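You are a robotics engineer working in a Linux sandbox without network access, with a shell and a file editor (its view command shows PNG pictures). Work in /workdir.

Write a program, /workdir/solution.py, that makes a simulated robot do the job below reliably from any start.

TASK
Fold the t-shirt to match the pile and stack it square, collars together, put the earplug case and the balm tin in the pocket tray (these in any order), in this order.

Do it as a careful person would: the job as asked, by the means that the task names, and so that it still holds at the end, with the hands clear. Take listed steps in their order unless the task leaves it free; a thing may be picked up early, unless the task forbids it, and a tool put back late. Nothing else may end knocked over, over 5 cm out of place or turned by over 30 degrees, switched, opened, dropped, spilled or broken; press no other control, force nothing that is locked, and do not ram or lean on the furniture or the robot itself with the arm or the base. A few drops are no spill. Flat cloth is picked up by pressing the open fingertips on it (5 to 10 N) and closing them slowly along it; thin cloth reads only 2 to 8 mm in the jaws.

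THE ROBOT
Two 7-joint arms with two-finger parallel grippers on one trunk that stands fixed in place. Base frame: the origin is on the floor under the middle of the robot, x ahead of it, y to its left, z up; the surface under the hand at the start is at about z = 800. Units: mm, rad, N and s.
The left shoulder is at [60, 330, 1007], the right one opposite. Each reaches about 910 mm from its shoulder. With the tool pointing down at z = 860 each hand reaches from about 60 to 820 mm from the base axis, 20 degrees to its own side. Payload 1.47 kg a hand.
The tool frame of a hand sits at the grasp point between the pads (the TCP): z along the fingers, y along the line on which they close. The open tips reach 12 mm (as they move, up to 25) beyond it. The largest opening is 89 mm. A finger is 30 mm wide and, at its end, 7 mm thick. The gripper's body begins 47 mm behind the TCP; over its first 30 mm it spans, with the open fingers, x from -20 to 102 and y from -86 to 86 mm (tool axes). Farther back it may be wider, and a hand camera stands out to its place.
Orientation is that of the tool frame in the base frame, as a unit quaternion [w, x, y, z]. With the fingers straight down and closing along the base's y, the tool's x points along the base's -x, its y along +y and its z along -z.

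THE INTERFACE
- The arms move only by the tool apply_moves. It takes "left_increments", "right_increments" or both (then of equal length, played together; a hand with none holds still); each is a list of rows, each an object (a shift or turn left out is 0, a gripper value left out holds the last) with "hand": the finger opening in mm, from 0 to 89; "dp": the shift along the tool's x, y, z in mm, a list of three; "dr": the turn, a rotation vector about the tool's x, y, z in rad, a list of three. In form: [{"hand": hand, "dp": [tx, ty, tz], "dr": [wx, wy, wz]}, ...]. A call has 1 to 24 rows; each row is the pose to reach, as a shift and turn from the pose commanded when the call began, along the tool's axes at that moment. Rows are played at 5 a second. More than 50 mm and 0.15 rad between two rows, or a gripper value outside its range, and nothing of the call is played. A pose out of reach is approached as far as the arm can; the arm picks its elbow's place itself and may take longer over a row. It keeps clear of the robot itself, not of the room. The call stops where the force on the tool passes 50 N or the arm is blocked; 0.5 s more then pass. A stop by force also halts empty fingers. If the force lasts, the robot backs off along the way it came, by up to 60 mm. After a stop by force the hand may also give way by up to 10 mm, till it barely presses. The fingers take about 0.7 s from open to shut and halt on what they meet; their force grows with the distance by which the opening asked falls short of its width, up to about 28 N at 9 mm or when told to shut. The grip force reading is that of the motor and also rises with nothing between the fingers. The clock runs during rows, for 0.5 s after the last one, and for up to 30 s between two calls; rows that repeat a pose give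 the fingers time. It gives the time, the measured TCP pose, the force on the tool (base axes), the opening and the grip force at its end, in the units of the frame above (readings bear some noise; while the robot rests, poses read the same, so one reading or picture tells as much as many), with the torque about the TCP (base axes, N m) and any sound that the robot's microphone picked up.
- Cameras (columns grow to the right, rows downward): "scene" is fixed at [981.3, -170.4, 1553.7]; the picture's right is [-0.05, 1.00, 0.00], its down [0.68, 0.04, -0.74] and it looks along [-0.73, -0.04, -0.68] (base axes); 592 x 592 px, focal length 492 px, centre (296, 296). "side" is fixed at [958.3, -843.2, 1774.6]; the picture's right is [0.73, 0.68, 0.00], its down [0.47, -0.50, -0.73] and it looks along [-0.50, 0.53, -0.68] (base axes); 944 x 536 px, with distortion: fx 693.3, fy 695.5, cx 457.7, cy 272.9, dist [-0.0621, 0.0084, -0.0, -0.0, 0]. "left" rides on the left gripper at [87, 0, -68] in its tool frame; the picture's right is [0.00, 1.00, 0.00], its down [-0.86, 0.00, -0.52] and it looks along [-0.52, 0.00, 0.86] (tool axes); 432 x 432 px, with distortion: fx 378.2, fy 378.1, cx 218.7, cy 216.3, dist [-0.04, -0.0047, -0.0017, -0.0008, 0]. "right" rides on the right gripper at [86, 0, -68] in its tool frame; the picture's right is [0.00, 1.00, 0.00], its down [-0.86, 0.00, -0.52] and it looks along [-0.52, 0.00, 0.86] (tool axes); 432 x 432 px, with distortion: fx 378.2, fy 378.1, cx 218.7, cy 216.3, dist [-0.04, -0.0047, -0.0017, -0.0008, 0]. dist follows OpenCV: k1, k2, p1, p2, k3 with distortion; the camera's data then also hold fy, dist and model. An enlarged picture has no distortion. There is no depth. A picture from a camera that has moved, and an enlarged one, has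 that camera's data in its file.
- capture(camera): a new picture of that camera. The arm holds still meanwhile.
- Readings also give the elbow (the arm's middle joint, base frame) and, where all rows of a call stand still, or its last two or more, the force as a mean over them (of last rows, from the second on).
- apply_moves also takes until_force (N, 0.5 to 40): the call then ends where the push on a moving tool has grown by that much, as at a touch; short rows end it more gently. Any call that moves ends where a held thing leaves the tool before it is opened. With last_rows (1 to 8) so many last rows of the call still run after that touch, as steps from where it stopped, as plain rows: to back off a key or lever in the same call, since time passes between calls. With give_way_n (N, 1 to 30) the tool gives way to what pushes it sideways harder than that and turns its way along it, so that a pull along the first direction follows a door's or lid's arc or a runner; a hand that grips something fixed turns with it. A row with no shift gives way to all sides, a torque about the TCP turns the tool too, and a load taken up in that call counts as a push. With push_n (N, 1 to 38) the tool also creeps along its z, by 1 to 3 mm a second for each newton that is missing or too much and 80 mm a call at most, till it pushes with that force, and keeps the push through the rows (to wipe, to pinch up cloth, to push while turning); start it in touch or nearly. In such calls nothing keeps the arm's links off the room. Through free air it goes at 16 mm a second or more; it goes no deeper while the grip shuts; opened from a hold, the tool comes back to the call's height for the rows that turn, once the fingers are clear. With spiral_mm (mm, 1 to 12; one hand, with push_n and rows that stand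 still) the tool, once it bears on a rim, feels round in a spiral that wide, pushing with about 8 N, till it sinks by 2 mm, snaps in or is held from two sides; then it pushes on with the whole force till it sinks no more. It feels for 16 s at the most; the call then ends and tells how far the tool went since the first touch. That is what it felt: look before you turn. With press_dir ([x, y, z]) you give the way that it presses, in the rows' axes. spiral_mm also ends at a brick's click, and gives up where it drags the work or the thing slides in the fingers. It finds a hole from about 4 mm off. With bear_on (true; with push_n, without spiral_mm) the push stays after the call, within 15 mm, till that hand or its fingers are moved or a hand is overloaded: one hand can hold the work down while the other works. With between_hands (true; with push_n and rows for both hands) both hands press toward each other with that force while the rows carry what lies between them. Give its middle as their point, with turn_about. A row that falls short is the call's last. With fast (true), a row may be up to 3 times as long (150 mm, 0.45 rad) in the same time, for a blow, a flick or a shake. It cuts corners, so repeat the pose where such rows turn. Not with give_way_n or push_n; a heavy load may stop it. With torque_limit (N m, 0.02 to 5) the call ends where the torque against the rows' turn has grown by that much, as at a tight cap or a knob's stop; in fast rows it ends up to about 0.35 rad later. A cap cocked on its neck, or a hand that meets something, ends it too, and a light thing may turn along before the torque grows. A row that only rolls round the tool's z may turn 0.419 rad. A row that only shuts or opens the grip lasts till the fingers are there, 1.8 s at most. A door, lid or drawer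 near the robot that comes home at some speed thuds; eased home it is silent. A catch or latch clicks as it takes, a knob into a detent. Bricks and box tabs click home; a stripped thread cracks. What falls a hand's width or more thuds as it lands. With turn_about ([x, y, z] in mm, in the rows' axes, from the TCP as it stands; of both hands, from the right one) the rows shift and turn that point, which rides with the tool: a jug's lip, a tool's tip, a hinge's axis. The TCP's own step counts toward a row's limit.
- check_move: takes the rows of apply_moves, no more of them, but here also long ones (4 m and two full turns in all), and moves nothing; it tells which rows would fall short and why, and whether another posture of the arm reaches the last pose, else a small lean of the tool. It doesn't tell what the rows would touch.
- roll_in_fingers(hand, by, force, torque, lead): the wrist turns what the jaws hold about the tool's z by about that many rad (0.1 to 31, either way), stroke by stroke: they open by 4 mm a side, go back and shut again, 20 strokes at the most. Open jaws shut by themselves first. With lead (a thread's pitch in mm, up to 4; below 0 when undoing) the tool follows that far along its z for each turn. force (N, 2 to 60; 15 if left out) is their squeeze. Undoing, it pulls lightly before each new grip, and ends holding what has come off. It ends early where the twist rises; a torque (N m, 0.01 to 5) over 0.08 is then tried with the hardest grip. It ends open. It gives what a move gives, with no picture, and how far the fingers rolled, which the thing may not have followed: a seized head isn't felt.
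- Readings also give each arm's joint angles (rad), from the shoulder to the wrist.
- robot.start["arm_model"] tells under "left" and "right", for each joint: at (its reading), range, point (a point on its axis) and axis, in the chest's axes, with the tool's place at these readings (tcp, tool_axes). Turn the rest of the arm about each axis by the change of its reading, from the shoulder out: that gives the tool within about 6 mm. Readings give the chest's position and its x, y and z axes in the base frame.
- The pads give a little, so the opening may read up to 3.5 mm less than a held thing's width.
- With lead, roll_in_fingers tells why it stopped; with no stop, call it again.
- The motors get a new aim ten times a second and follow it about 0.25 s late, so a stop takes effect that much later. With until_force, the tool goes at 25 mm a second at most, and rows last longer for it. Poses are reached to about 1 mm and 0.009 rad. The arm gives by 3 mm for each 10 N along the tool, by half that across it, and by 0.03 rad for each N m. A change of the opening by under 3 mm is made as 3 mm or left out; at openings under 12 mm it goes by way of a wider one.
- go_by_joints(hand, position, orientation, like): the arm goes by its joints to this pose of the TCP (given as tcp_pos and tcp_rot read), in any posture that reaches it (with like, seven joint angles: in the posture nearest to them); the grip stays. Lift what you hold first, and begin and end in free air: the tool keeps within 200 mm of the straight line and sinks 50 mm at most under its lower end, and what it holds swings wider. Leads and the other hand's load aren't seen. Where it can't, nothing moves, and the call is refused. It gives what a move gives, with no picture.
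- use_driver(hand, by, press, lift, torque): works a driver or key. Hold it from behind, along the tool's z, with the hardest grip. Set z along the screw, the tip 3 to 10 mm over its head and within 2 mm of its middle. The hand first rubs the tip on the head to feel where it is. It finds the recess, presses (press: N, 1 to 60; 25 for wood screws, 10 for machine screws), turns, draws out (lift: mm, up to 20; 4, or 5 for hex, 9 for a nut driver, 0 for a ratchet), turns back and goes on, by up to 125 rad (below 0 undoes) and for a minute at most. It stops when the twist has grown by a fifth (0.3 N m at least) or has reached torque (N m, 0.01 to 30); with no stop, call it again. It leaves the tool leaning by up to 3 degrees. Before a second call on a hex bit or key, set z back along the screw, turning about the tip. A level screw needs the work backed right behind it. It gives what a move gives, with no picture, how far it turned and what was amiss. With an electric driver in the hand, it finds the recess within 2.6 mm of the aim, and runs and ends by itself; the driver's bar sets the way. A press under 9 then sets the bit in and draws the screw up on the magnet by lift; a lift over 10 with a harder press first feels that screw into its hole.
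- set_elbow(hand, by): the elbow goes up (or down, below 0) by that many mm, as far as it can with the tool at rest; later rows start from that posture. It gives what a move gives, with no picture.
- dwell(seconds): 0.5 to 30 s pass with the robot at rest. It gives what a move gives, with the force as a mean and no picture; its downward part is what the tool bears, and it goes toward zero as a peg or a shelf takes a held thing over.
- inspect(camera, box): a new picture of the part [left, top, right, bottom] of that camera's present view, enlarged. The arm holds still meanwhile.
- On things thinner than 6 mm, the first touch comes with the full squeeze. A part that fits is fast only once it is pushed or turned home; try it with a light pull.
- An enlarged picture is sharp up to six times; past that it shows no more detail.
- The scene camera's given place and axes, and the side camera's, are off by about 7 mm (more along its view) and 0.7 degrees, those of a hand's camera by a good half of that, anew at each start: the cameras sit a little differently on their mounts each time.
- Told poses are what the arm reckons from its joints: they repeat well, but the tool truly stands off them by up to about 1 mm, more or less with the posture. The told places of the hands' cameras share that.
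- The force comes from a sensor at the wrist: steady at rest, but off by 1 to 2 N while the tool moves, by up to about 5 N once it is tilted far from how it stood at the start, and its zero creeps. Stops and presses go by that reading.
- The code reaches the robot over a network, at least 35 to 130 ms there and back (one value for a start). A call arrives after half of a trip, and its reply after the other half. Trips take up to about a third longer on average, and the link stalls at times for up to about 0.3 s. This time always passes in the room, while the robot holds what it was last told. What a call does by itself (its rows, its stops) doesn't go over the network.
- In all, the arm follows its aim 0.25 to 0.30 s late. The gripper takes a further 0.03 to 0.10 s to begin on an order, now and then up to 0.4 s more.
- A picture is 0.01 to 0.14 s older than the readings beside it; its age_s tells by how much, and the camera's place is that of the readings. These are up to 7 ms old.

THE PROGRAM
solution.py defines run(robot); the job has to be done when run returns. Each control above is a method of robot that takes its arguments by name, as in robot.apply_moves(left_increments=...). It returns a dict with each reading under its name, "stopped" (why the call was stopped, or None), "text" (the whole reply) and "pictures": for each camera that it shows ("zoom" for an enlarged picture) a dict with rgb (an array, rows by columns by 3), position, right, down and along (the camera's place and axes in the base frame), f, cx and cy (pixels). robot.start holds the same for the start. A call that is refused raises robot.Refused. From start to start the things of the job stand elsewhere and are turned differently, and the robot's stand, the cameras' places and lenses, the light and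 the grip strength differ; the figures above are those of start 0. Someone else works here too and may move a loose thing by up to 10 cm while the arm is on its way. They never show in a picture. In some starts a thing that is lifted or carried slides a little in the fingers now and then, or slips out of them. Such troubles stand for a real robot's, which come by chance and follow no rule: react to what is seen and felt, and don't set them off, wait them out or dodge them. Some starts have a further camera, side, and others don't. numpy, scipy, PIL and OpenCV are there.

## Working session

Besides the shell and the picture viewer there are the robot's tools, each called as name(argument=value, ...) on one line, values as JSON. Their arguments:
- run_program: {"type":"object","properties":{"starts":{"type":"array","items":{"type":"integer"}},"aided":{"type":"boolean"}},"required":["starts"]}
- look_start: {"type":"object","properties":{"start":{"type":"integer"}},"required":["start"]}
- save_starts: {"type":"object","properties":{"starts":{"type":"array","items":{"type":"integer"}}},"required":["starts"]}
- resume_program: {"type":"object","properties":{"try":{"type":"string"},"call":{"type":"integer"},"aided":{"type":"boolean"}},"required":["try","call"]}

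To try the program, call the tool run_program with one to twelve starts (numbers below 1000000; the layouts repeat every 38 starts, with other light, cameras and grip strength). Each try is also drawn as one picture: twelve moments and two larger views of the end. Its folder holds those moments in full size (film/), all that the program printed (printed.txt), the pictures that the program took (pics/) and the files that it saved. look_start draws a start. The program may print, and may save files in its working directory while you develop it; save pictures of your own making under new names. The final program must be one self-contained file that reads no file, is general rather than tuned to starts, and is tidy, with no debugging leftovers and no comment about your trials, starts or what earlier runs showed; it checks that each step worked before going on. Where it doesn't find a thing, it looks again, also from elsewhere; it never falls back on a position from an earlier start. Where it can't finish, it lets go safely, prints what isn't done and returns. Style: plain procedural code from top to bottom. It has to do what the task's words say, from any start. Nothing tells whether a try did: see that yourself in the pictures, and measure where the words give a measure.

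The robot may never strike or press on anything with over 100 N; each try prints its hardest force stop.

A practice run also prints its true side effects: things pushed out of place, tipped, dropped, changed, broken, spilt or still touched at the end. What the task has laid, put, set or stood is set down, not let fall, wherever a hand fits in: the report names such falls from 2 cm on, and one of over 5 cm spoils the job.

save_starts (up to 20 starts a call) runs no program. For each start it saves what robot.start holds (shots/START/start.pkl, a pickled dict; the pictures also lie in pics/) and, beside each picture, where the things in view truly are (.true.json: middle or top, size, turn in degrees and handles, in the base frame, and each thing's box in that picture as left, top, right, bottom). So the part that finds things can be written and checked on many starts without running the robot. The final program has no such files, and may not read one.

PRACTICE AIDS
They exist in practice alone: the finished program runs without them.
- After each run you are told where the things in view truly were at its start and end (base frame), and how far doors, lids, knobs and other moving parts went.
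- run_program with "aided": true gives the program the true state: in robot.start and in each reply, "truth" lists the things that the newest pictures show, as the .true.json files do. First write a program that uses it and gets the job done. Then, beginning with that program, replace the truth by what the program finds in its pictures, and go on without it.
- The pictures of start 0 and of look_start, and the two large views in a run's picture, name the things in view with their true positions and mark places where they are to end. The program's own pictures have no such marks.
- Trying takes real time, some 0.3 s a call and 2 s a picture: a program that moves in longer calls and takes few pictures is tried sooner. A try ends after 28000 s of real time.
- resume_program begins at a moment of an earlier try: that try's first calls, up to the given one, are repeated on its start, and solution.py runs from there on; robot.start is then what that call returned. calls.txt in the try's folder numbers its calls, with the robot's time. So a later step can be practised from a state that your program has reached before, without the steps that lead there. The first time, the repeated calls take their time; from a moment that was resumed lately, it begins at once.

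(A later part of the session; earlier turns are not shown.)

View /workdir/my/m1.png

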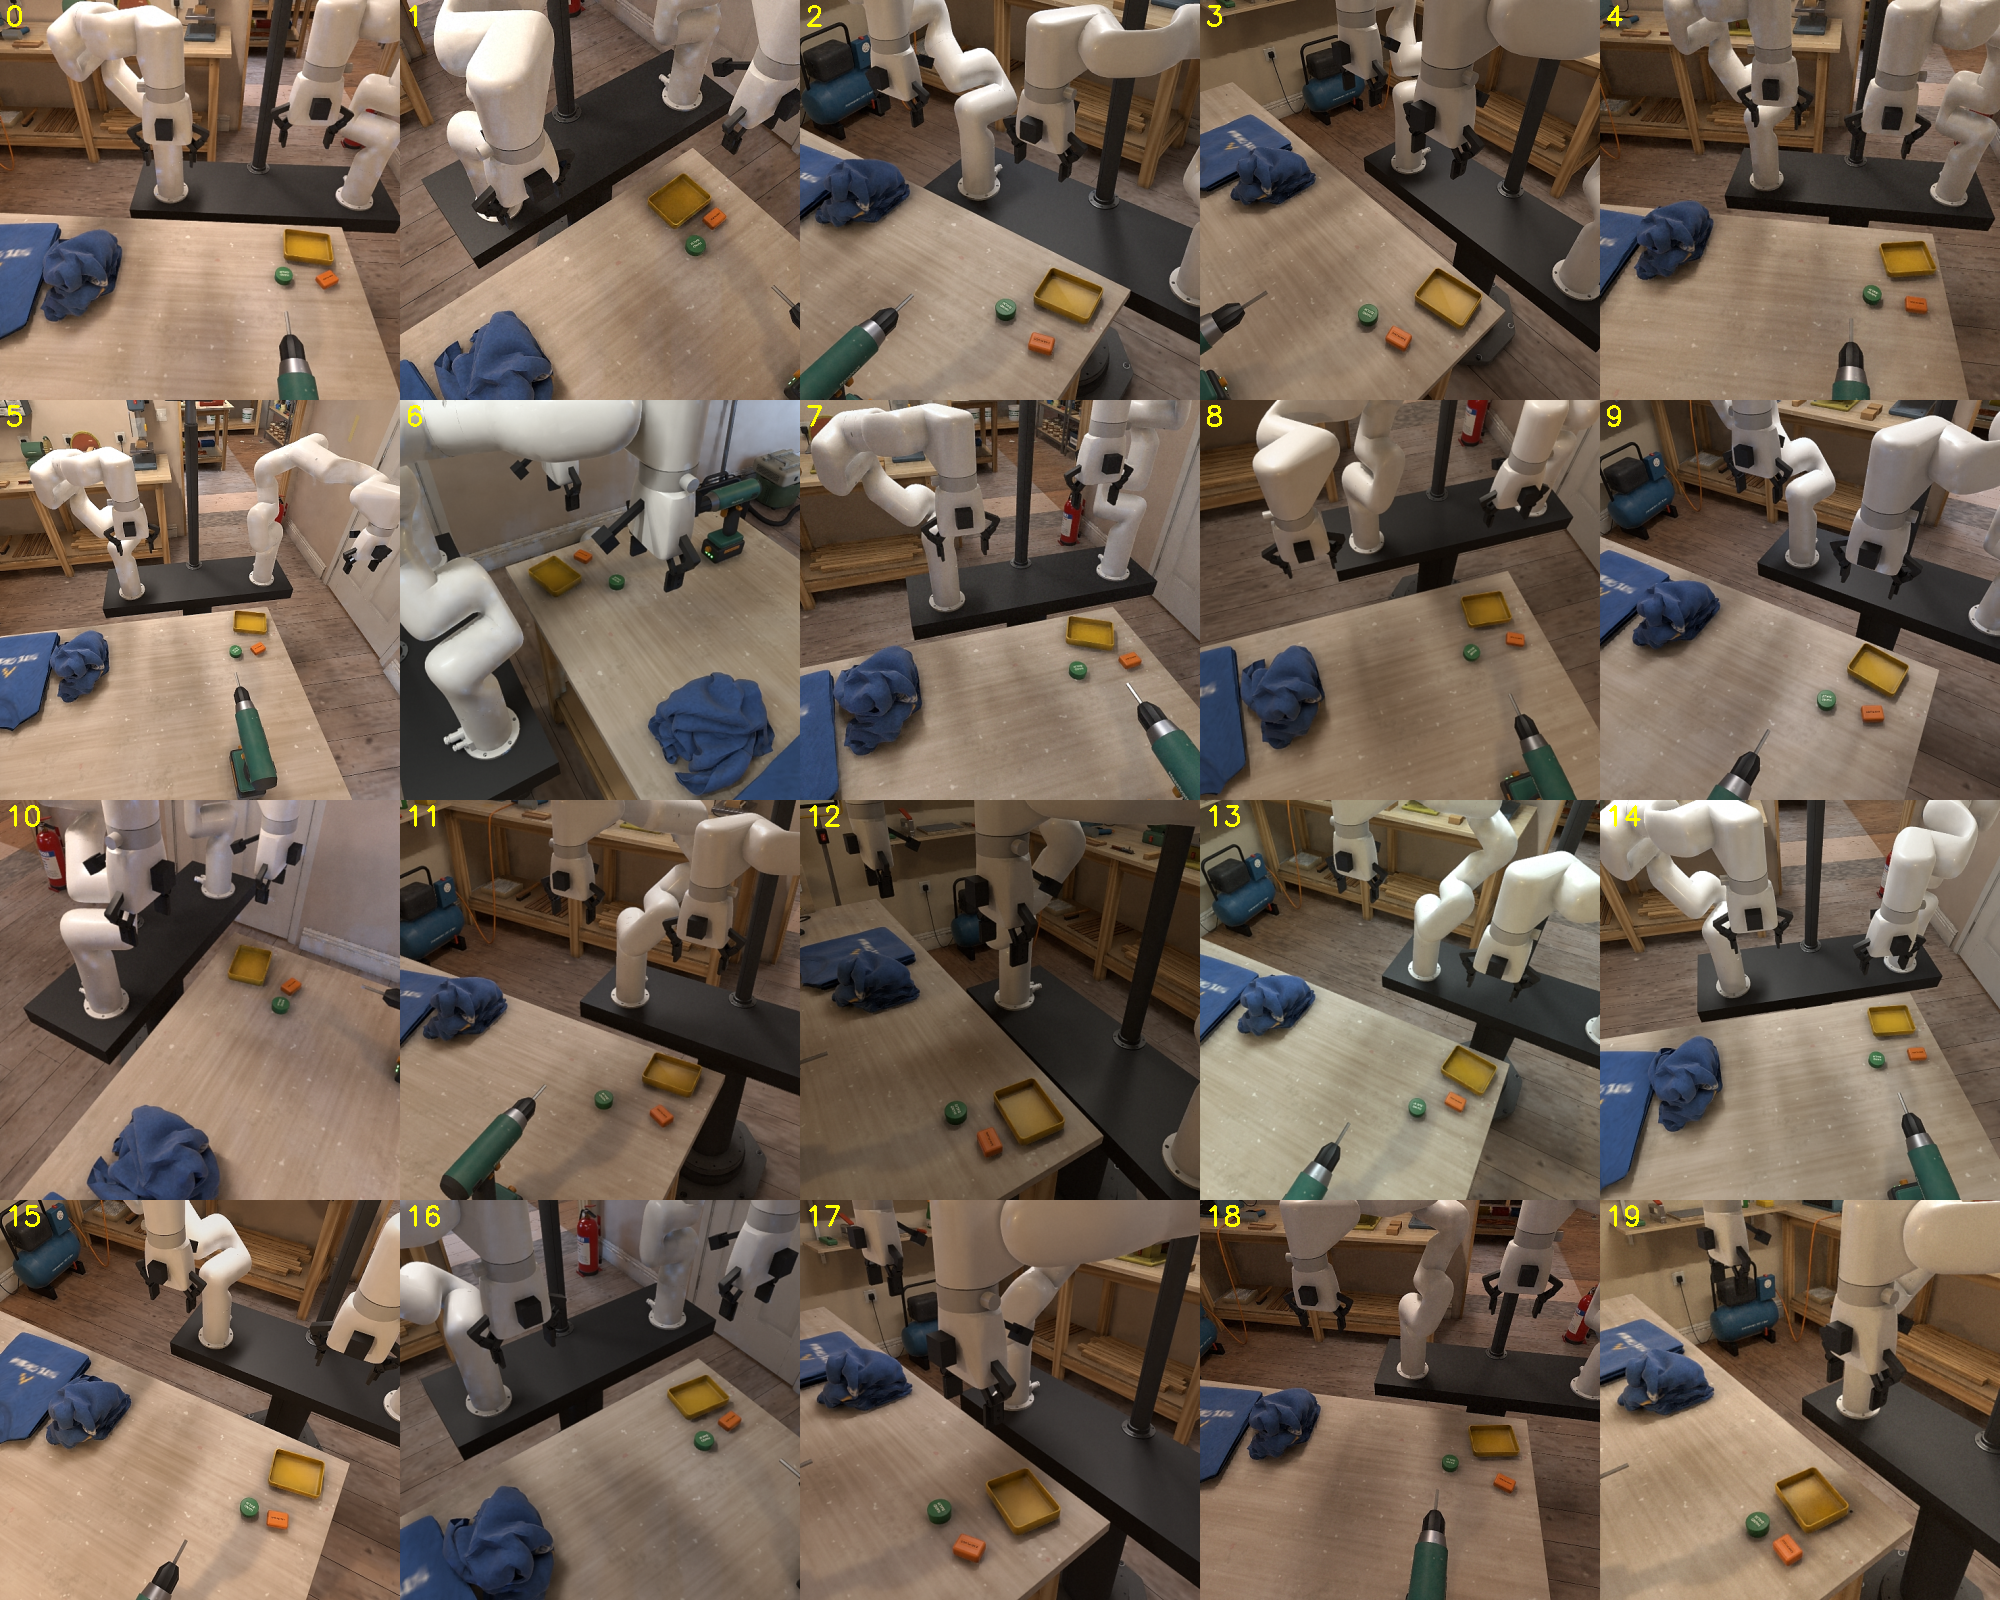

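View /workdir/my/m3.png

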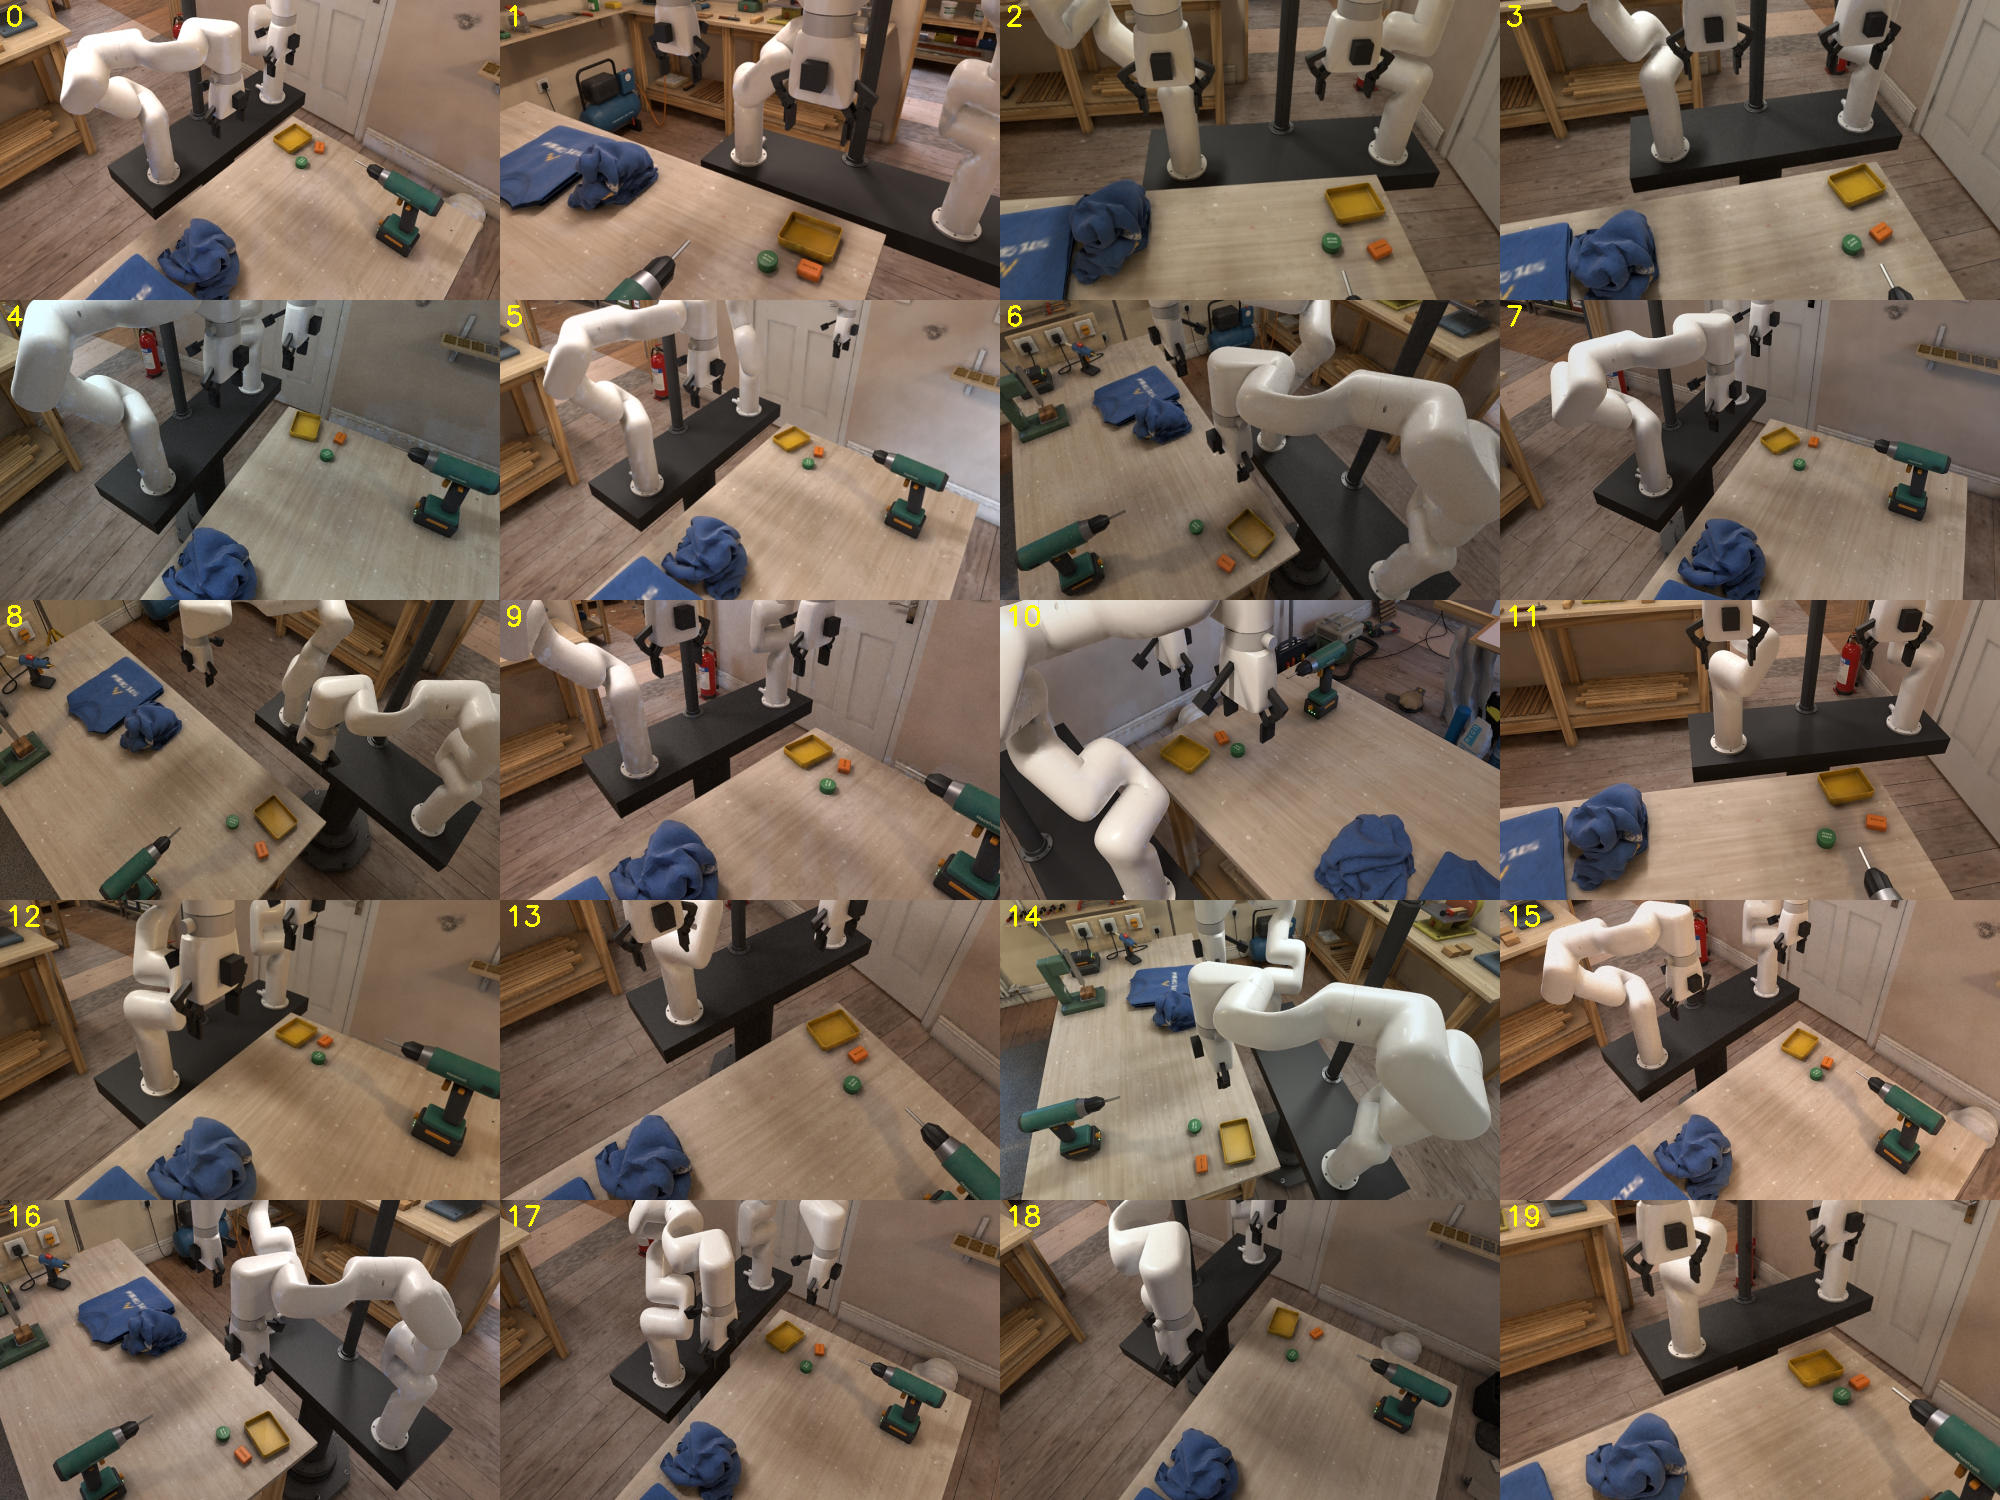

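View /workdir/my/m4.png

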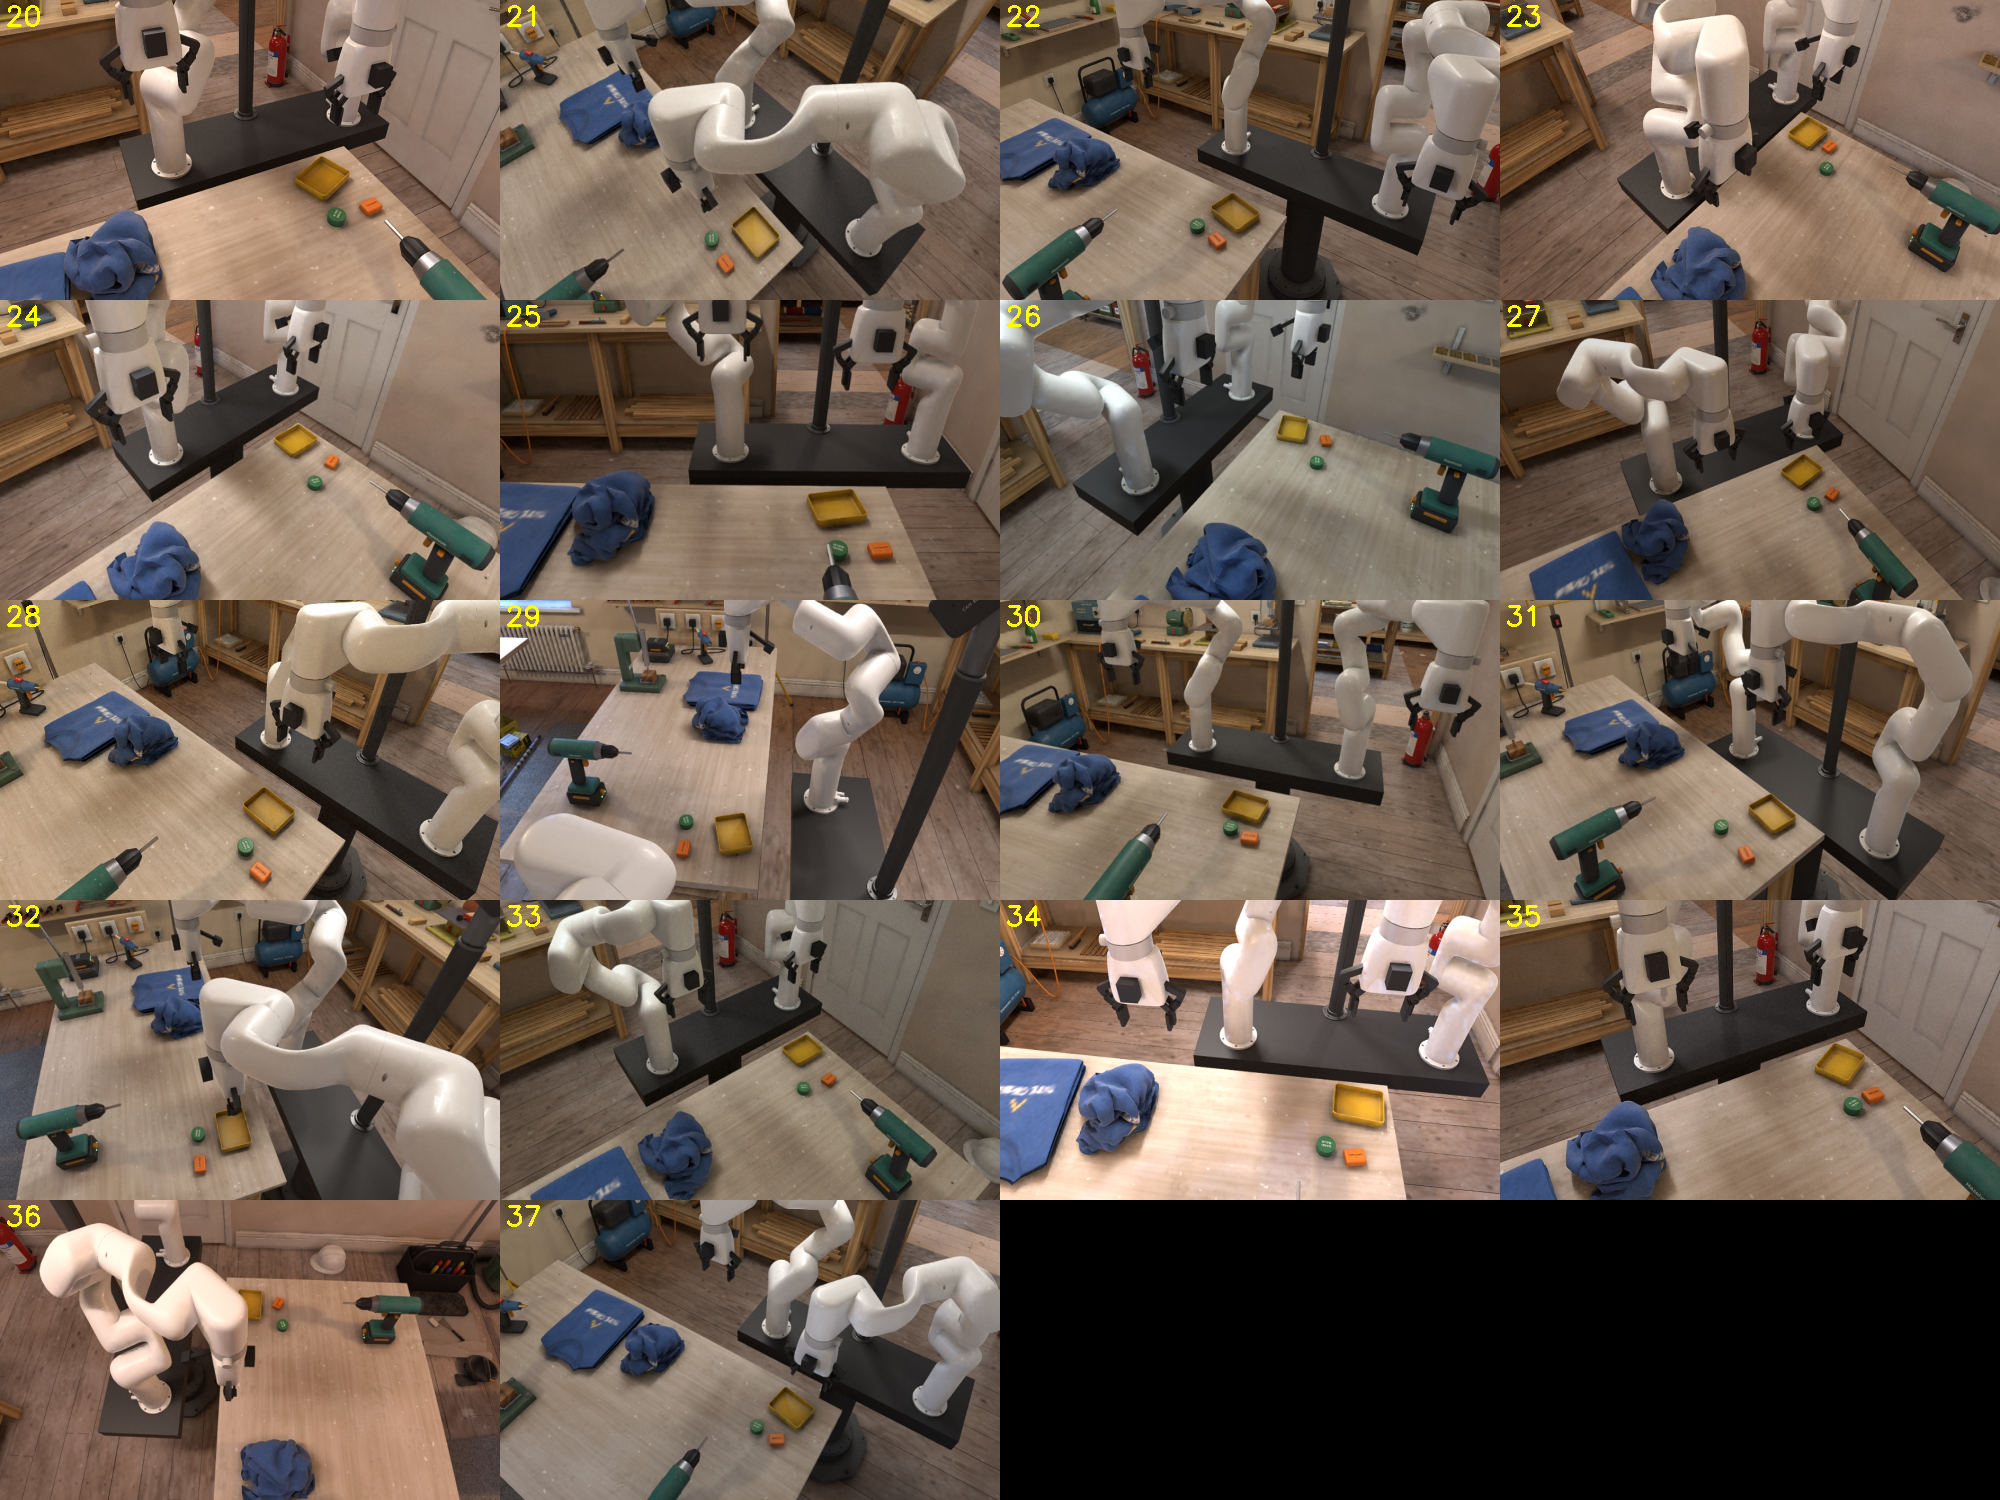

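```bash
cd /workdir && cat > my/truths.py <<'EOF'
import json,glob,numpy as np,pickle
np.set_printoptions(linewidth=200,suppress=True)
names=set()
for s in range(38):
    T={}
    for f in glob.glob(f'shots/{s}/pics/*.true.json'):
        for t in json.load(open(f))['things']:
            k=t['name']+('_top' if 'top' in t else '')
            T[k]=t; names.add(k)
    sh=T.get('blue crew t-shirt')
    c=np.array(sh['centre']); n=np.array(sh['neck'])
    print(s,'shirt',c,'neckang %.1f'%np.degrees(np.arctan2(*(n-c)[1::-1])),sh['top_z'],sh['lies_open'],'| tray',T['pocket tray']['centre'][:2],T['pocket tray']['yaw'],'tin',T['balm tin']['centre'][:2],'case',T['earplug case']['centre'][:2],T['earplug case']['yaw'],'drill',T.get('drill driver chuck',{}).get('centre'))
    for k in T:
        if k not in ('blue crew t-shirt','pocket tray','balm tin','earplug case','pocket tray_top') and 'drill d' not in k: print('     ',T[k])
print(names)
EOF
python3 my/truths.py | cut -c1-400
```

```text
0 shirt [ 480. -499.  845.] neckang -12.7 943.0 0.11 | tray [355.0, 95.0] -97.0 tin [456.0, 17.0] case [461.0, 128.0] -61.0 drill [737.0, -40.0, 1007.0]
1 shirt [ 462. -534.  845.] neckang -14.6 943.0 0.12 | tray [370.0, 14.0] -88.0 tin [483.0, -40.0] case [458.0, 48.0] -88.0 drill [737.0, -90.0, 1007.0]
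2 shirt [ 347. -491.  845.] neckang -14.5 943.0 0.11 | tray [316.0, 116.0] -84.0 tin [427.0, 25.0] case [455.0, 133.0] -73.0 drill [687.0, -40.0, 1007.0]
3 shirt [ 498. -467.  845.] neckang -10.1 943.0 0.11 | tray [392.0, 162.0] -79.0 tin [558.0, 72.0] case [543.0, 158.0] -71.0 drill [787.0, 10.0, 1007.0]
4 shirt [ 438. -509.  845.] neckang -14.5 943.0 0.11 | tray [423.0, 128.0] -79.0 tin [545.0, 31.0] case [560.0, 136.0] -92.0 drill [787.0, -40.0, 1007.0]
5 shirt [ 501. -472.  845.] neckang -8.3 943.0 0.12 | tray [398.0, 164.0] -106.0 tin [526.0, 74.0] case [525.0, 161.0] -68.0 drill None
6 shirt [ 449. -580.  845.] neckang -17.7 943.0 0.12 | tray [368.0, -1.0] -76.0 tin [511.0, -108.0] case [480.0, 40.0] -64.0 drill [737.0, -140.0, 1007.0]
7 shirt [ 476. -538.  845.] neckang -15.5 943.0 0.11 | tray [411.0, 33.0] -119.0 tin [526.0, -61.0] case [533.0, 87.0] -85.0 drill None
8 shirt [ 562. -656.  845.] neckang -10.9 943.0 0.12 | tray [479.0, -67.0] -96.0 tin [596.0, -161.0] case [593.0, -25.0] -117.0 drill None
9 shirt [ 536. -487.  845.] neckang -15.1 943.0 0.11 | tray [441.0, 76.0] -98.0 tin [579.0, -6.0] case [560.0, 103.0] -61.0 drill [837.0, -40.0, 1007.0]
10 shirt [ 468. -648.  845.] neckang -15.1 943.0 0.12 | tray [373.0, -54.0] -78.0 tin [506.0, -150.0] case [504.0, -73.0] -107.0 drill [737.0, -190.0, 1007.0]
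11 shirt [ 458. -665.  845.] neckang -12.8 943.0 0.11 | tray [388.0, -47.0] -86.0 tin [544.0, -158.0] case [520.0, -17.0] -114.0 drill None
12 shirt [ 437. -483.  845.] neckang -17.7 943.0 0.12 | tray [307.0, 100.0] -95.0 tin [434.0, 30.0] case [410.0, 123.0] -98.0 drill [687.0, -40.0, 1007.0]
13 shirt [ 504. -651.  845.] neckang -14.6 943.0 0.11 | tray [440.0, -30.0] -98.0 tin [604.0, -113.0] case [544.0, -30.0] -94.0 drill None
14 shirt [ 455. -460.  845.] neckang -12.2 943.0 0.11 | tray [370.0, 154.0] -96.0 tin [493.0, 63.0] case [497.0, 187.0] -98.0 drill [737.0, 10.0, 1007.0]
15 shirt [ 565. -482.  845.] neckang -16.5 943.0 0.11 | tray [460.0, 102.0] -80.0 tin [598.0, 30.0] case [593.0, 102.0] -72.0 drill None
16 shirt [ 506. -481.  846.] neckang -14.7 942.0 0.11 | tray [426.0, 101.0] -98.0 tin [535.0, 16.0] case [528.0, 110.0] -87.0 drill [787.0, -40.0, 1007.0]
17 shirt [ 415. -543.  845.] neckang -16.4 943.0 0.12 | tray [359.0, 31.0] -103.0 tin [497.0, -49.0] case [501.0, 52.0] -63.0 drill [737.0, -90.0, 1007.0]
18 shirt [ 468. -660.  845.] neckang -13.2 943.0 0.12 | tray [422.0, -41.0] -79.0 tin [521.0, -159.0] case [558.0, -14.0] -112.0 drill None
19 shirt [ 499. -624.  845.] neckang -18.2 943.0 0.12 | tray [430.0, -97.0] -97.0 tin [548.0, -110.0] case [536.0, -32.0] -92.0 drill [787.0, -190.0, 1007.0]
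20 shirt [ 426. -540.  845.] neckang -15.5 943.0 0.11 | tray [363.0, 17.0] -68.0 tin [491.0, -27.0] case [499.0, 74.0] -88.0 drill [737.0, -90.0, 1007.0]
21 shirt [ 403. -479.  845.] neckang -16.4 943.0 0.11 | tray [349.0, 88.0] -90.0 tin [468.0, 16.0] case [479.0, 99.0] -91.0 drill [737.0, -40.0, 1007.0]
      {'name': 'folded crew t-shirt', 'centre': [506.0, -713.0, 809.0], 'size': [286.0, 372.0, 20.0], 'yaw': -91.0, 'tilt': 0, 'foot_top_z': [796.0, 822.0]}Traceback (most recent call last):
  File "/workdir/my/truths.py", line 12, in <module>
    print(s,'shirt',c,'neckang %.1f'%np.degrees(np.arctan2(*(n-c)[1::-1])),sh['top_z'],sh['lies_open'],'| tray',T['pocket tray']['centre'][:2],T['pocket tray']['yaw'],'tin',T['balm tin']['centre'][:2],'case',T['earplug case']['centre'][:2],T['earplug case']['yaw'],'drill',T.get('drill driver chuck',{}).get('centre'))
                                                                                                                ~^^^^^^^^^^^^^^^
KeyError: 'pocket tray'
```

```bash
cd /workdir && sed -i "s/print(s,'shirt'/g=lambda k,a:T.get(k,{}).get(a); print(s,'shirt'/; s/T\['pocket tray'\]\['centre'\]\[:2\]/g('pocket tray','centre')/; s/T\['pocket tray'\]\['yaw'\]/g('pocket tray','yaw')/; s/T\['balm tin'\]\['centre'\]\[:2\]/g('balm tin','centre')/; s/T\['earplug case'\]\['centre'\]\[:2\]/g('earplug case','centre')/; s/T\['earplug case'\]\['yaw'\]/g('earplug case','yaw')/" my/truths.py && python3 my/truths.py | tail -n +23 | cut -c1-400; python3 -c "
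import mujoco; print(mujoco.__version__)"
```

```text
      {'name': 'folded crew t-shirt', 'centre': [506.0, -713.0, 809.0], 'size': [286.0, 372.0, 20.0], 'yaw': -91.0, 'tilt': 0, 'foot_top_z': [796.0, 822.0]}
22 shirt [ 575. -644.  845.] neckang -13.6 943.0 0.12 | tray None None tin [557.0, -134.0, 810.0] case [568.0, -52.0, 810.0] -107.0 drill None
23 shirt [ 379. -499.  845.] neckang -12.8 943.0 0.12 | tray [304.0, 120.0, 812.0] -94.0 tin [443.0, 17.0, 810.0] case [401.0, 112.0, 810.0] -98.0 drill [687.0, -40.0, 1007.0]
24 shirt [ 480. -587.  845.] neckang -14.7 943.0 0.11 | tray [380.0, 22.0, 812.0] -94.0 tin [547.0, -77.0, 810.0] case [529.0, 36.0, 810.0] -79.0 drill [787.0, -140.0, 1007.0]
25 shirt [ 468. -593.  845.] neckang -15.1 943.0 0.11 | tray [412.0, -43.0, 812.0] -80.0 tin [548.0, -65.0, 810.0] case [547.0, 32.0, 810.0] -85.0 drill [787.0, -140.0, 1007.0]
26 shirt [ 516. -484.  845.] neckang -14.6 943.0 0.12 | tray [417.0, 109.0, 812.0] -75.0 tin [557.0, -11.0, 810.0] case [545.0, 113.0, 810.0] -59.0 drill [787.0, -40.0, 1007.0]
27 shirt [ 343. -437.  845.] neckang -13.6 943.0 0.11 | tray [309.0, 125.0, 812.0] -76.0 tin [451.0, 77.0, 810.0] case [448.0, 159.0, 810.0] -70.0 drill [687.0, 10.0, 1007.0]
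28 shirt [ 489. -607.  845.] neckang -14.0 943.0 0.12 | tray [390.0, -101.0, 812.0] 87.0 tin [523.0, -72.0, 810.0] case [548.0, 3.0, 810.0] -88.0 drill [787.0, -140.0, 1007.0]
29 shirt [ 473. -618.  845.] neckang -19.5 943.0 0.12 | tray None None tin [504.0, -123.0, 810.0] case [490.0, -25.0, 810.0] -89.0 drill None
30 shirt [ 559. -548.  845.] neckang -13.2 943.0 0.12 | tray None None tin [575.0, -8.0, 810.0] case [595.0, 57.0, 810.0] -83.0 drill None
31 shirt [ 408. -471.  845.] neckang -19.1 943.0 0.12 | tray [284.0, 60.0, 812.0] -95.0 tin [439.0, -4.0, 810.0] case [449.0, 123.0, 810.0] -107.0 drill [687.0, -40.0, 1007.0]
32 shirt [ 465. -618.  845.] neckang -8.7 943.0 0.11 | tray [372.0, -81.0, 812.0] -93.0 tin [486.0, -96.0, 810.0] case [499.0, -3.0, 810.0] -100.0 drill [737.0, -140.0, 1007.0]
33 shirt [ 494. -478.  845.] neckang -17.3 943.0 0.11 | tray [387.0, 115.0, 812.0] -91.0 tin [524.0, -6.0, 810.0] case [548.0, 95.0, 810.0] -83.0 drill [787.0, -40.0, 1007.0]
34 shirt [ 439. -586.  845.] neckang -13.7 943.0 0.12 | tray [346.0, 28.0, 812.0] -97.0 tin [474.0, -60.0, 810.0] case [493.0, 8.0, 810.0] -80.0 drill [737.0, -140.0, 1007.0]
35 shirt [ 443. -504.  845.] neckang -14.6 943.0 0.11 | tray [407.0, 113.0, 812.0] -64.0 tin [545.0, 42.0, 810.0] case [540.0, 114.0, 810.0] -95.0 drill [787.0, -40.0, 1007.0]
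36 shirt [ 501. -569.  845.] neckang -10.0 943.0 0.11 | tray None None tin [544.0, -60.0, 810.0] case [529.0, 38.0, 810.0] -116.0 drill None
37 shirt [ 485. -633.  845.] neckang -16.8 943.0 0.12 | tray [407.0, -82.0, 812.0] -100.0 tin [527.0, -146.0, 810.0] case [530.0, -69.0, 810.0] -55.0 drill [787.0, -190.0, 1007.0]
{'drill driver trigger', 'folded crew t-shirt', 'pocket tray_top', 'drill driver battery release button', 'drill driver', 'drill driver direction switch', 'balm tin', 'drill driver chuck', 'blue crew t-shirt', 'earplug case', 'pocket tray'}
3.10.0
```

```bash
cd /workdir && cat > my/lib0.py <<'EOF'
import time, pickle, os
import numpy as np, cv2
from scipy.spatial.transform import Rotation as Rot, Slerp
np.set_printoptions(precision=1, suppress=True, linewidth=200)
S = {}
DOWN = np.diag([-1., 1., -1.])
def q2R(q): return Rot.from_quat([q[1], q[2], q[3], q[0]]).as_matrix()
def R2q(R):
    q = Rot.from_matrix(R).as_quat(); return [q[3], q[0], q[1], q[2]]
def rz(a): return Rot.from_euler('z', a, degrees=True).as_matrix()
def ry(a): return Rot.from_euler('y', a, degrees=True).as_matrix()
def rx(a): return Rot.from_euler('x', a, degrees=True).as_matrix()
def tool(yaw=0, pitch=0, roll=0):
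    """pitch>0 leans the fingers back toward the camera side (camera looks steeper)"""
    return rz(yaw) @ ry(pitch) @ rx(roll) @ DOWN
def init(robot):
    S['robot'] = robot; S['t0'] = time.time(); S['n'] = 0
    take(robot.start, True)
def take(r, reset=False):
    S['r'] = r
    for h in ('left', 'right'):
        p = np.array(r[h + '_tcp_pos'], float); R = q2R(r[h + '_tcp_rot'])
        if reset or h not in S or np.linalg.norm(S[h][0] - p) > 4 or Rot.from_matrix(S[h][1].T @ R).magnitude() > 0.03:
            S[h] = (p, R)
    return r
def log(*a):
    r = S['r']
    print('[real %.0f sim %.1f]' % (time.time() - S['t0'], r['time']), *a, flush=True)
def state(msg=''):
    r = S['r']
    log(msg, 'stop', r['stopped'], *['| %s p%s F%s gap %.1f g %.0f' % (h[0], np.array(r[h + '_tcp_pos']), np.array(r[h + '_force']), r[h + '_finger_gap'], r[h + '_grip_force']) for h in ('left', 'right')])
def play(paths, **kw):
    """paths: hand -> list of (p, R, gap or None)"""
    n = max(len(v) for v in paths.values())
    for i in range(0, n, 24):
        args = {}; last = {}
        for h, v in paths.items():
            p0, R0 = S[h]; rows = []
            for k in range(i, min(n, i + 24)):
                p, R, g = v[min(k, len(v) - 1)]
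                row = {'dp': (R0.T @ (p - p0)).tolist(), 'dr': Rot.from_matrix(R0.T @ R).as_rotvec().tolist()}
                if g is not None: row['hand'] = float(g)
                rows.append(row)
            args[h + '_increments'] = rows; last[h] = (np.array(p, float), R)
        r = S['robot'].apply_moves(**args, **kw)
        S.update(last); take(r, bool(r['stopped']) or 'push_n' in kw)
        if r['stopped']: break
    return r
def line(a, b, n, g=None):
    sl = Slerp([0, 1], Rot.from_matrix([a[1], b[1]]))
    return [(a[0] + (b[0] - a[0]) * (k + 1) / n, sl((k + 1) / n).as_matrix(), g) for k in range(n)]
def move(step=45, ang=0.14, **kw):
    """left=(p, R, gap) or a list of those"""
    tg = {h: kw.pop(h) for h in ('left', 'right') if h in kw}
    tg = {h: (v if isinstance(v, list) else [v]) for h, v in tg.items()}
    cur = {h: S[h] for h in tg}; paths = {h: [] for h in tg}
    for k in range(max(len(v) for v in tg.values())):
        n = 1; nx = {}
        for h, v in tg.items():
            w = list(v[min(k, len(v) - 1)]) + [None, None]
            p = cur[h][0] if w[0] is None else np.array(w[0], float); R = cur[h][1] if w[1] is None else w[1]
            nx[h] = (p, R, w[2])
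            n = max(n, int(np.ceil(np.linalg.norm(p - cur[h][0]) / step)), int(np.ceil(Rot.from_matrix(cur[h][1].T @ R).magnitude() / ang)))
        for h in tg:
            paths[h] += line(cur[h], nx[h], n, nx[h][2]); cur[h] = nx[h][:2]
    return play(paths, **kw)
def save(name, r, cam):
    d = dict(r['pictures'][cam]); d['readings'] = {k: v for k, v in r.items() if k not in ('pictures', 'arm_model')}
    pickle.dump(d, open(name + '.pkl', 'wb'))
    return d
def snap(cam, name=None):
    r = take(S['robot'].capture(camera=cam)); S['n'] += 1
    return save(name or 'p%03d_%s' % (S['n'], cam), r, cam)
def zoom(cam, box, name=None):
    r = take(S['robot'].inspect(camera=cam, box=[int(b) for b in box])); S['n'] += 1
    return save(name or 'p%03d_z%s' % (S['n'], cam), r, 'zoom')
def truth(name, r=None):
    for t in (r or S['r']).get('truth') or []:
        if t['name'] == name: return t
EOF
cat > my/e1.py <<'EOF'
def run(robot):
    init(robot); state('start')
    print(type(robot.start.get('truth')), robot.start.get('truth'))
    r = move(right=([450, -560, 1400], tool(0, 31), 89)); state('up'); print(r['text'], list(r['pictures']))
    snap('right'); log('snap'); print(S['r'].get('truth'))
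    zoom('right', [0, 0, 432, 432]); log('zoom'); print(S['r']['pictures']['zoom']['rgb'].shape)
    move(right=([430, -740, 1200], tool(0, 31), 89)); state('pile')
    snap('right'); print(S['r'].get('truth'))
    move(right=([420, -500, 1150], tool(0, 31), 89)); state('heap')
    snap('right'); print(S['r'].get('truth'))
    zoom('right', [108, 108, 324, 324]); log('zoom'); print(S['r']['pictures']['zoom']['rgb'].shape)
    zoom('scene', [40, 320, 200, 480]); log('zoom')
    robot.dwell(seconds=5); log('dwell')
    move(right=([480, -499, 1000], tool(0, 0), 60)); state('above')
    move(right=([480, -499, 890], tool(0, 0), 60)); state('down')
    move(right=[(None, None, 0)]*3); state('shut')
    move(right=([480, -350, 1250], tool(0, 0), 0)); state('lift')
    snap('scene'); snap('side')
    move(right=([480, -300, 1450], tool(0, -40), 0)); state('lift')
    snap('scene'); snap('side'); print(S['r'].get('truth'))
EOF
cat my/lib0.py my/e1.py > solution.py
```

```text
(no output)
```

run_program(starts=[0], aided=true)

```text
start 0: the program crashed; ended at 2 s after 2 calls; force stops 0; side effects: none; picture: runs/004_start0/film.png
truly, at the start (base frame, mm): blue crew t-shirt middle [480.0, -499.0, 845.0], its own corners (two of the hem, then the upper outer ends) [[373.0, -510.0, 808.0], [492.0, -492.0, 801.0], [379.0, -567.0, 801.0], [406.0, -442.0, 801.0]], the middle of its top edge [609.0, -528.0, 803.0], 11% lying open; earplug case middle [461.0, 128.0, 810.0], turned -61.0 degrees; pocket tray top [355.0, 95.0, 804.0], turned -97.0 degrees; balm tin middle [456.0, 17.0, 810.0], turned -90.0 degrees; pocket tray middle [355.0, 95.0, 812.0], turned -97.0 degrees; drill driver chuck middle [737.0, -40.0, 1007.0], turned to -0.0 degrees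 (shut 0.0, open 360.0)
truly, at the end (base frame, mm): blue crew t-shirt middle [480.0, -499.0, 845.0], its own corners (two of the hem, then the upper outer ends) [[373.0, -510.0, 808.0], [492.0, -492.0, 801.0], [379.0, -567.0, 801.0], [406.0, -442.0, 801.0]], the middle of its top edge [609.0, -528.0, 803.0], 11% lying open; earplug case middle [461.0, 128.0, 810.0], turned -61.0 degrees; pocket tray top [355.0, 95.0, 804.0], turned -97.0 degrees; balm tin middle [456.0, 17.0, 810.0], turned -90.0 degrees; pocket tray middle [355.0, 95.0, 812.0], turned -97.0 degrees; drill driver chuck middle [737.0, -40.0, 1007.0], turned to -0.0 degrees (shut 0.0, open 360.0)
truly, parts that move: drill driver chuck turns from 0 (shut) to 360 (open) degrees: -0 at the start, -0 to -0 on the way, -0 at the end
379.0, -567.0, 801.0], [406.0, -442.0, 801.0]], 'lies_open': 0.11, 'neck': [609.0, -528.0, 803.0]}, {'name': 'earplug case', 'centre': [461.0, 128.0, 810.0], 'size': [50.0, 36.0, 20.0], 'yaw': -61.0, 'tilt': 0, 'foot_top_z': [800.0, 820.0]}, {'name': 'pocket tray', 'top': [355.0, 95.0, 804.0], 'size': [124.0, 94.0], 'yaw': -97.0}, {'name': 'balm tin', 'centre': [456.0, 17.0, 810.0], 'size': [46.0, 46.0, 21.0], 'yaw': -90.0, 'tilt': 0, 'foot_top_z': [800.0, 821.0]}, {'name': 'pocket tray', 'centre': [355.0, 95.0, 812.0], 'size': [130.0, 100.0, 25.0], 'yaw': -97.0, 'tilt': 0, 'foot_top_z': [800.0, 825.0]}, {'name': 'drill driver chuck', 'centre': [737.0, -40.0, 1007.0], 'moves': 'turns', 'axis': [1.0, 0.0, 0.0], 'pivot': [780.0, -40.0, 1007.0], 'now': -0.0, 'shut_open': [0.0, 360.0]}]
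[real 4 sim 2.2] up stop None | l p[ 319.3   26.5 1136.6] F[ 0.  -0.4  0.2] gap 88.8 g 0 | r p[ 416.7 -437.9 1275.7] F[-0.2 -0.4  0.3] gap 88.8 g 0
time: 2.2
left_tcp_pos: [319.3, 26.5, 1136.6]
left_tcp_rot: [0.0, 0.0, 1.0, 0.0]
left_force: [0.0, -0.4, 0.2]
left_ft_torque: [0.05, 0.01, 0.0]
left_finger_gap: 88.8
left_grip_force: 0.1
left_joint angles: [0.714, -0.243, 0.126, 1.806, 0.03, 1.576, -2.307]
left_elbow: [41.0, 338.1, 1304.1]
right_tcp_pos: [416.7, -437.9, 1275.7]
right_tcp_rot: [-0.152, 0.0, 0.988, 0.002]
right_force: [-0.2, -0.4, 0.3]
right_ft_torque: [0.05, -0.04, 0.0]
right_finger_gap: 88.8
right_grip_force: 0.0
right_joint angles: [2.428, -0.578, -1.593, 0.496, -0.88, 2.697, -3.042]
right_elbow: [216.0, -396.0, 1252.2]
right hand out of reach, approached as far as the arm can: row 6 (row 6: the arm would meet the robot's body; short by 12.0 mm and 0.017 rad)
right joints allow a turn about the tool's z of: [6.283, 0.0]
chest position: [-0.0, -0.1, 1007.1]
chest axes: [[1.0, 0.0001, 0.0001], [-0.0001, 1.0, 0.0001], [-0.0001, -0.0001, 1.0]] []
Traceback (most recent call last):
  File "solution.py", line 84, in run
    snap('right'); log('snap'); print(S['r'].get('truth'))
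    ~~~~^^^^^^^^^
  File "solution.py", line 72, in snap
    r = take(S['robot'].capture(camera=cam)); S['n'] += 1
  File "solution.py", line 22, in take
    p = np.array(r[h + '_tcp_pos'], float); R = q2R(r[h + '_tcp_rot'])
                 ~^^^^^^^^^^^^^^^^
KeyError: 'left_tcp_pos'
```

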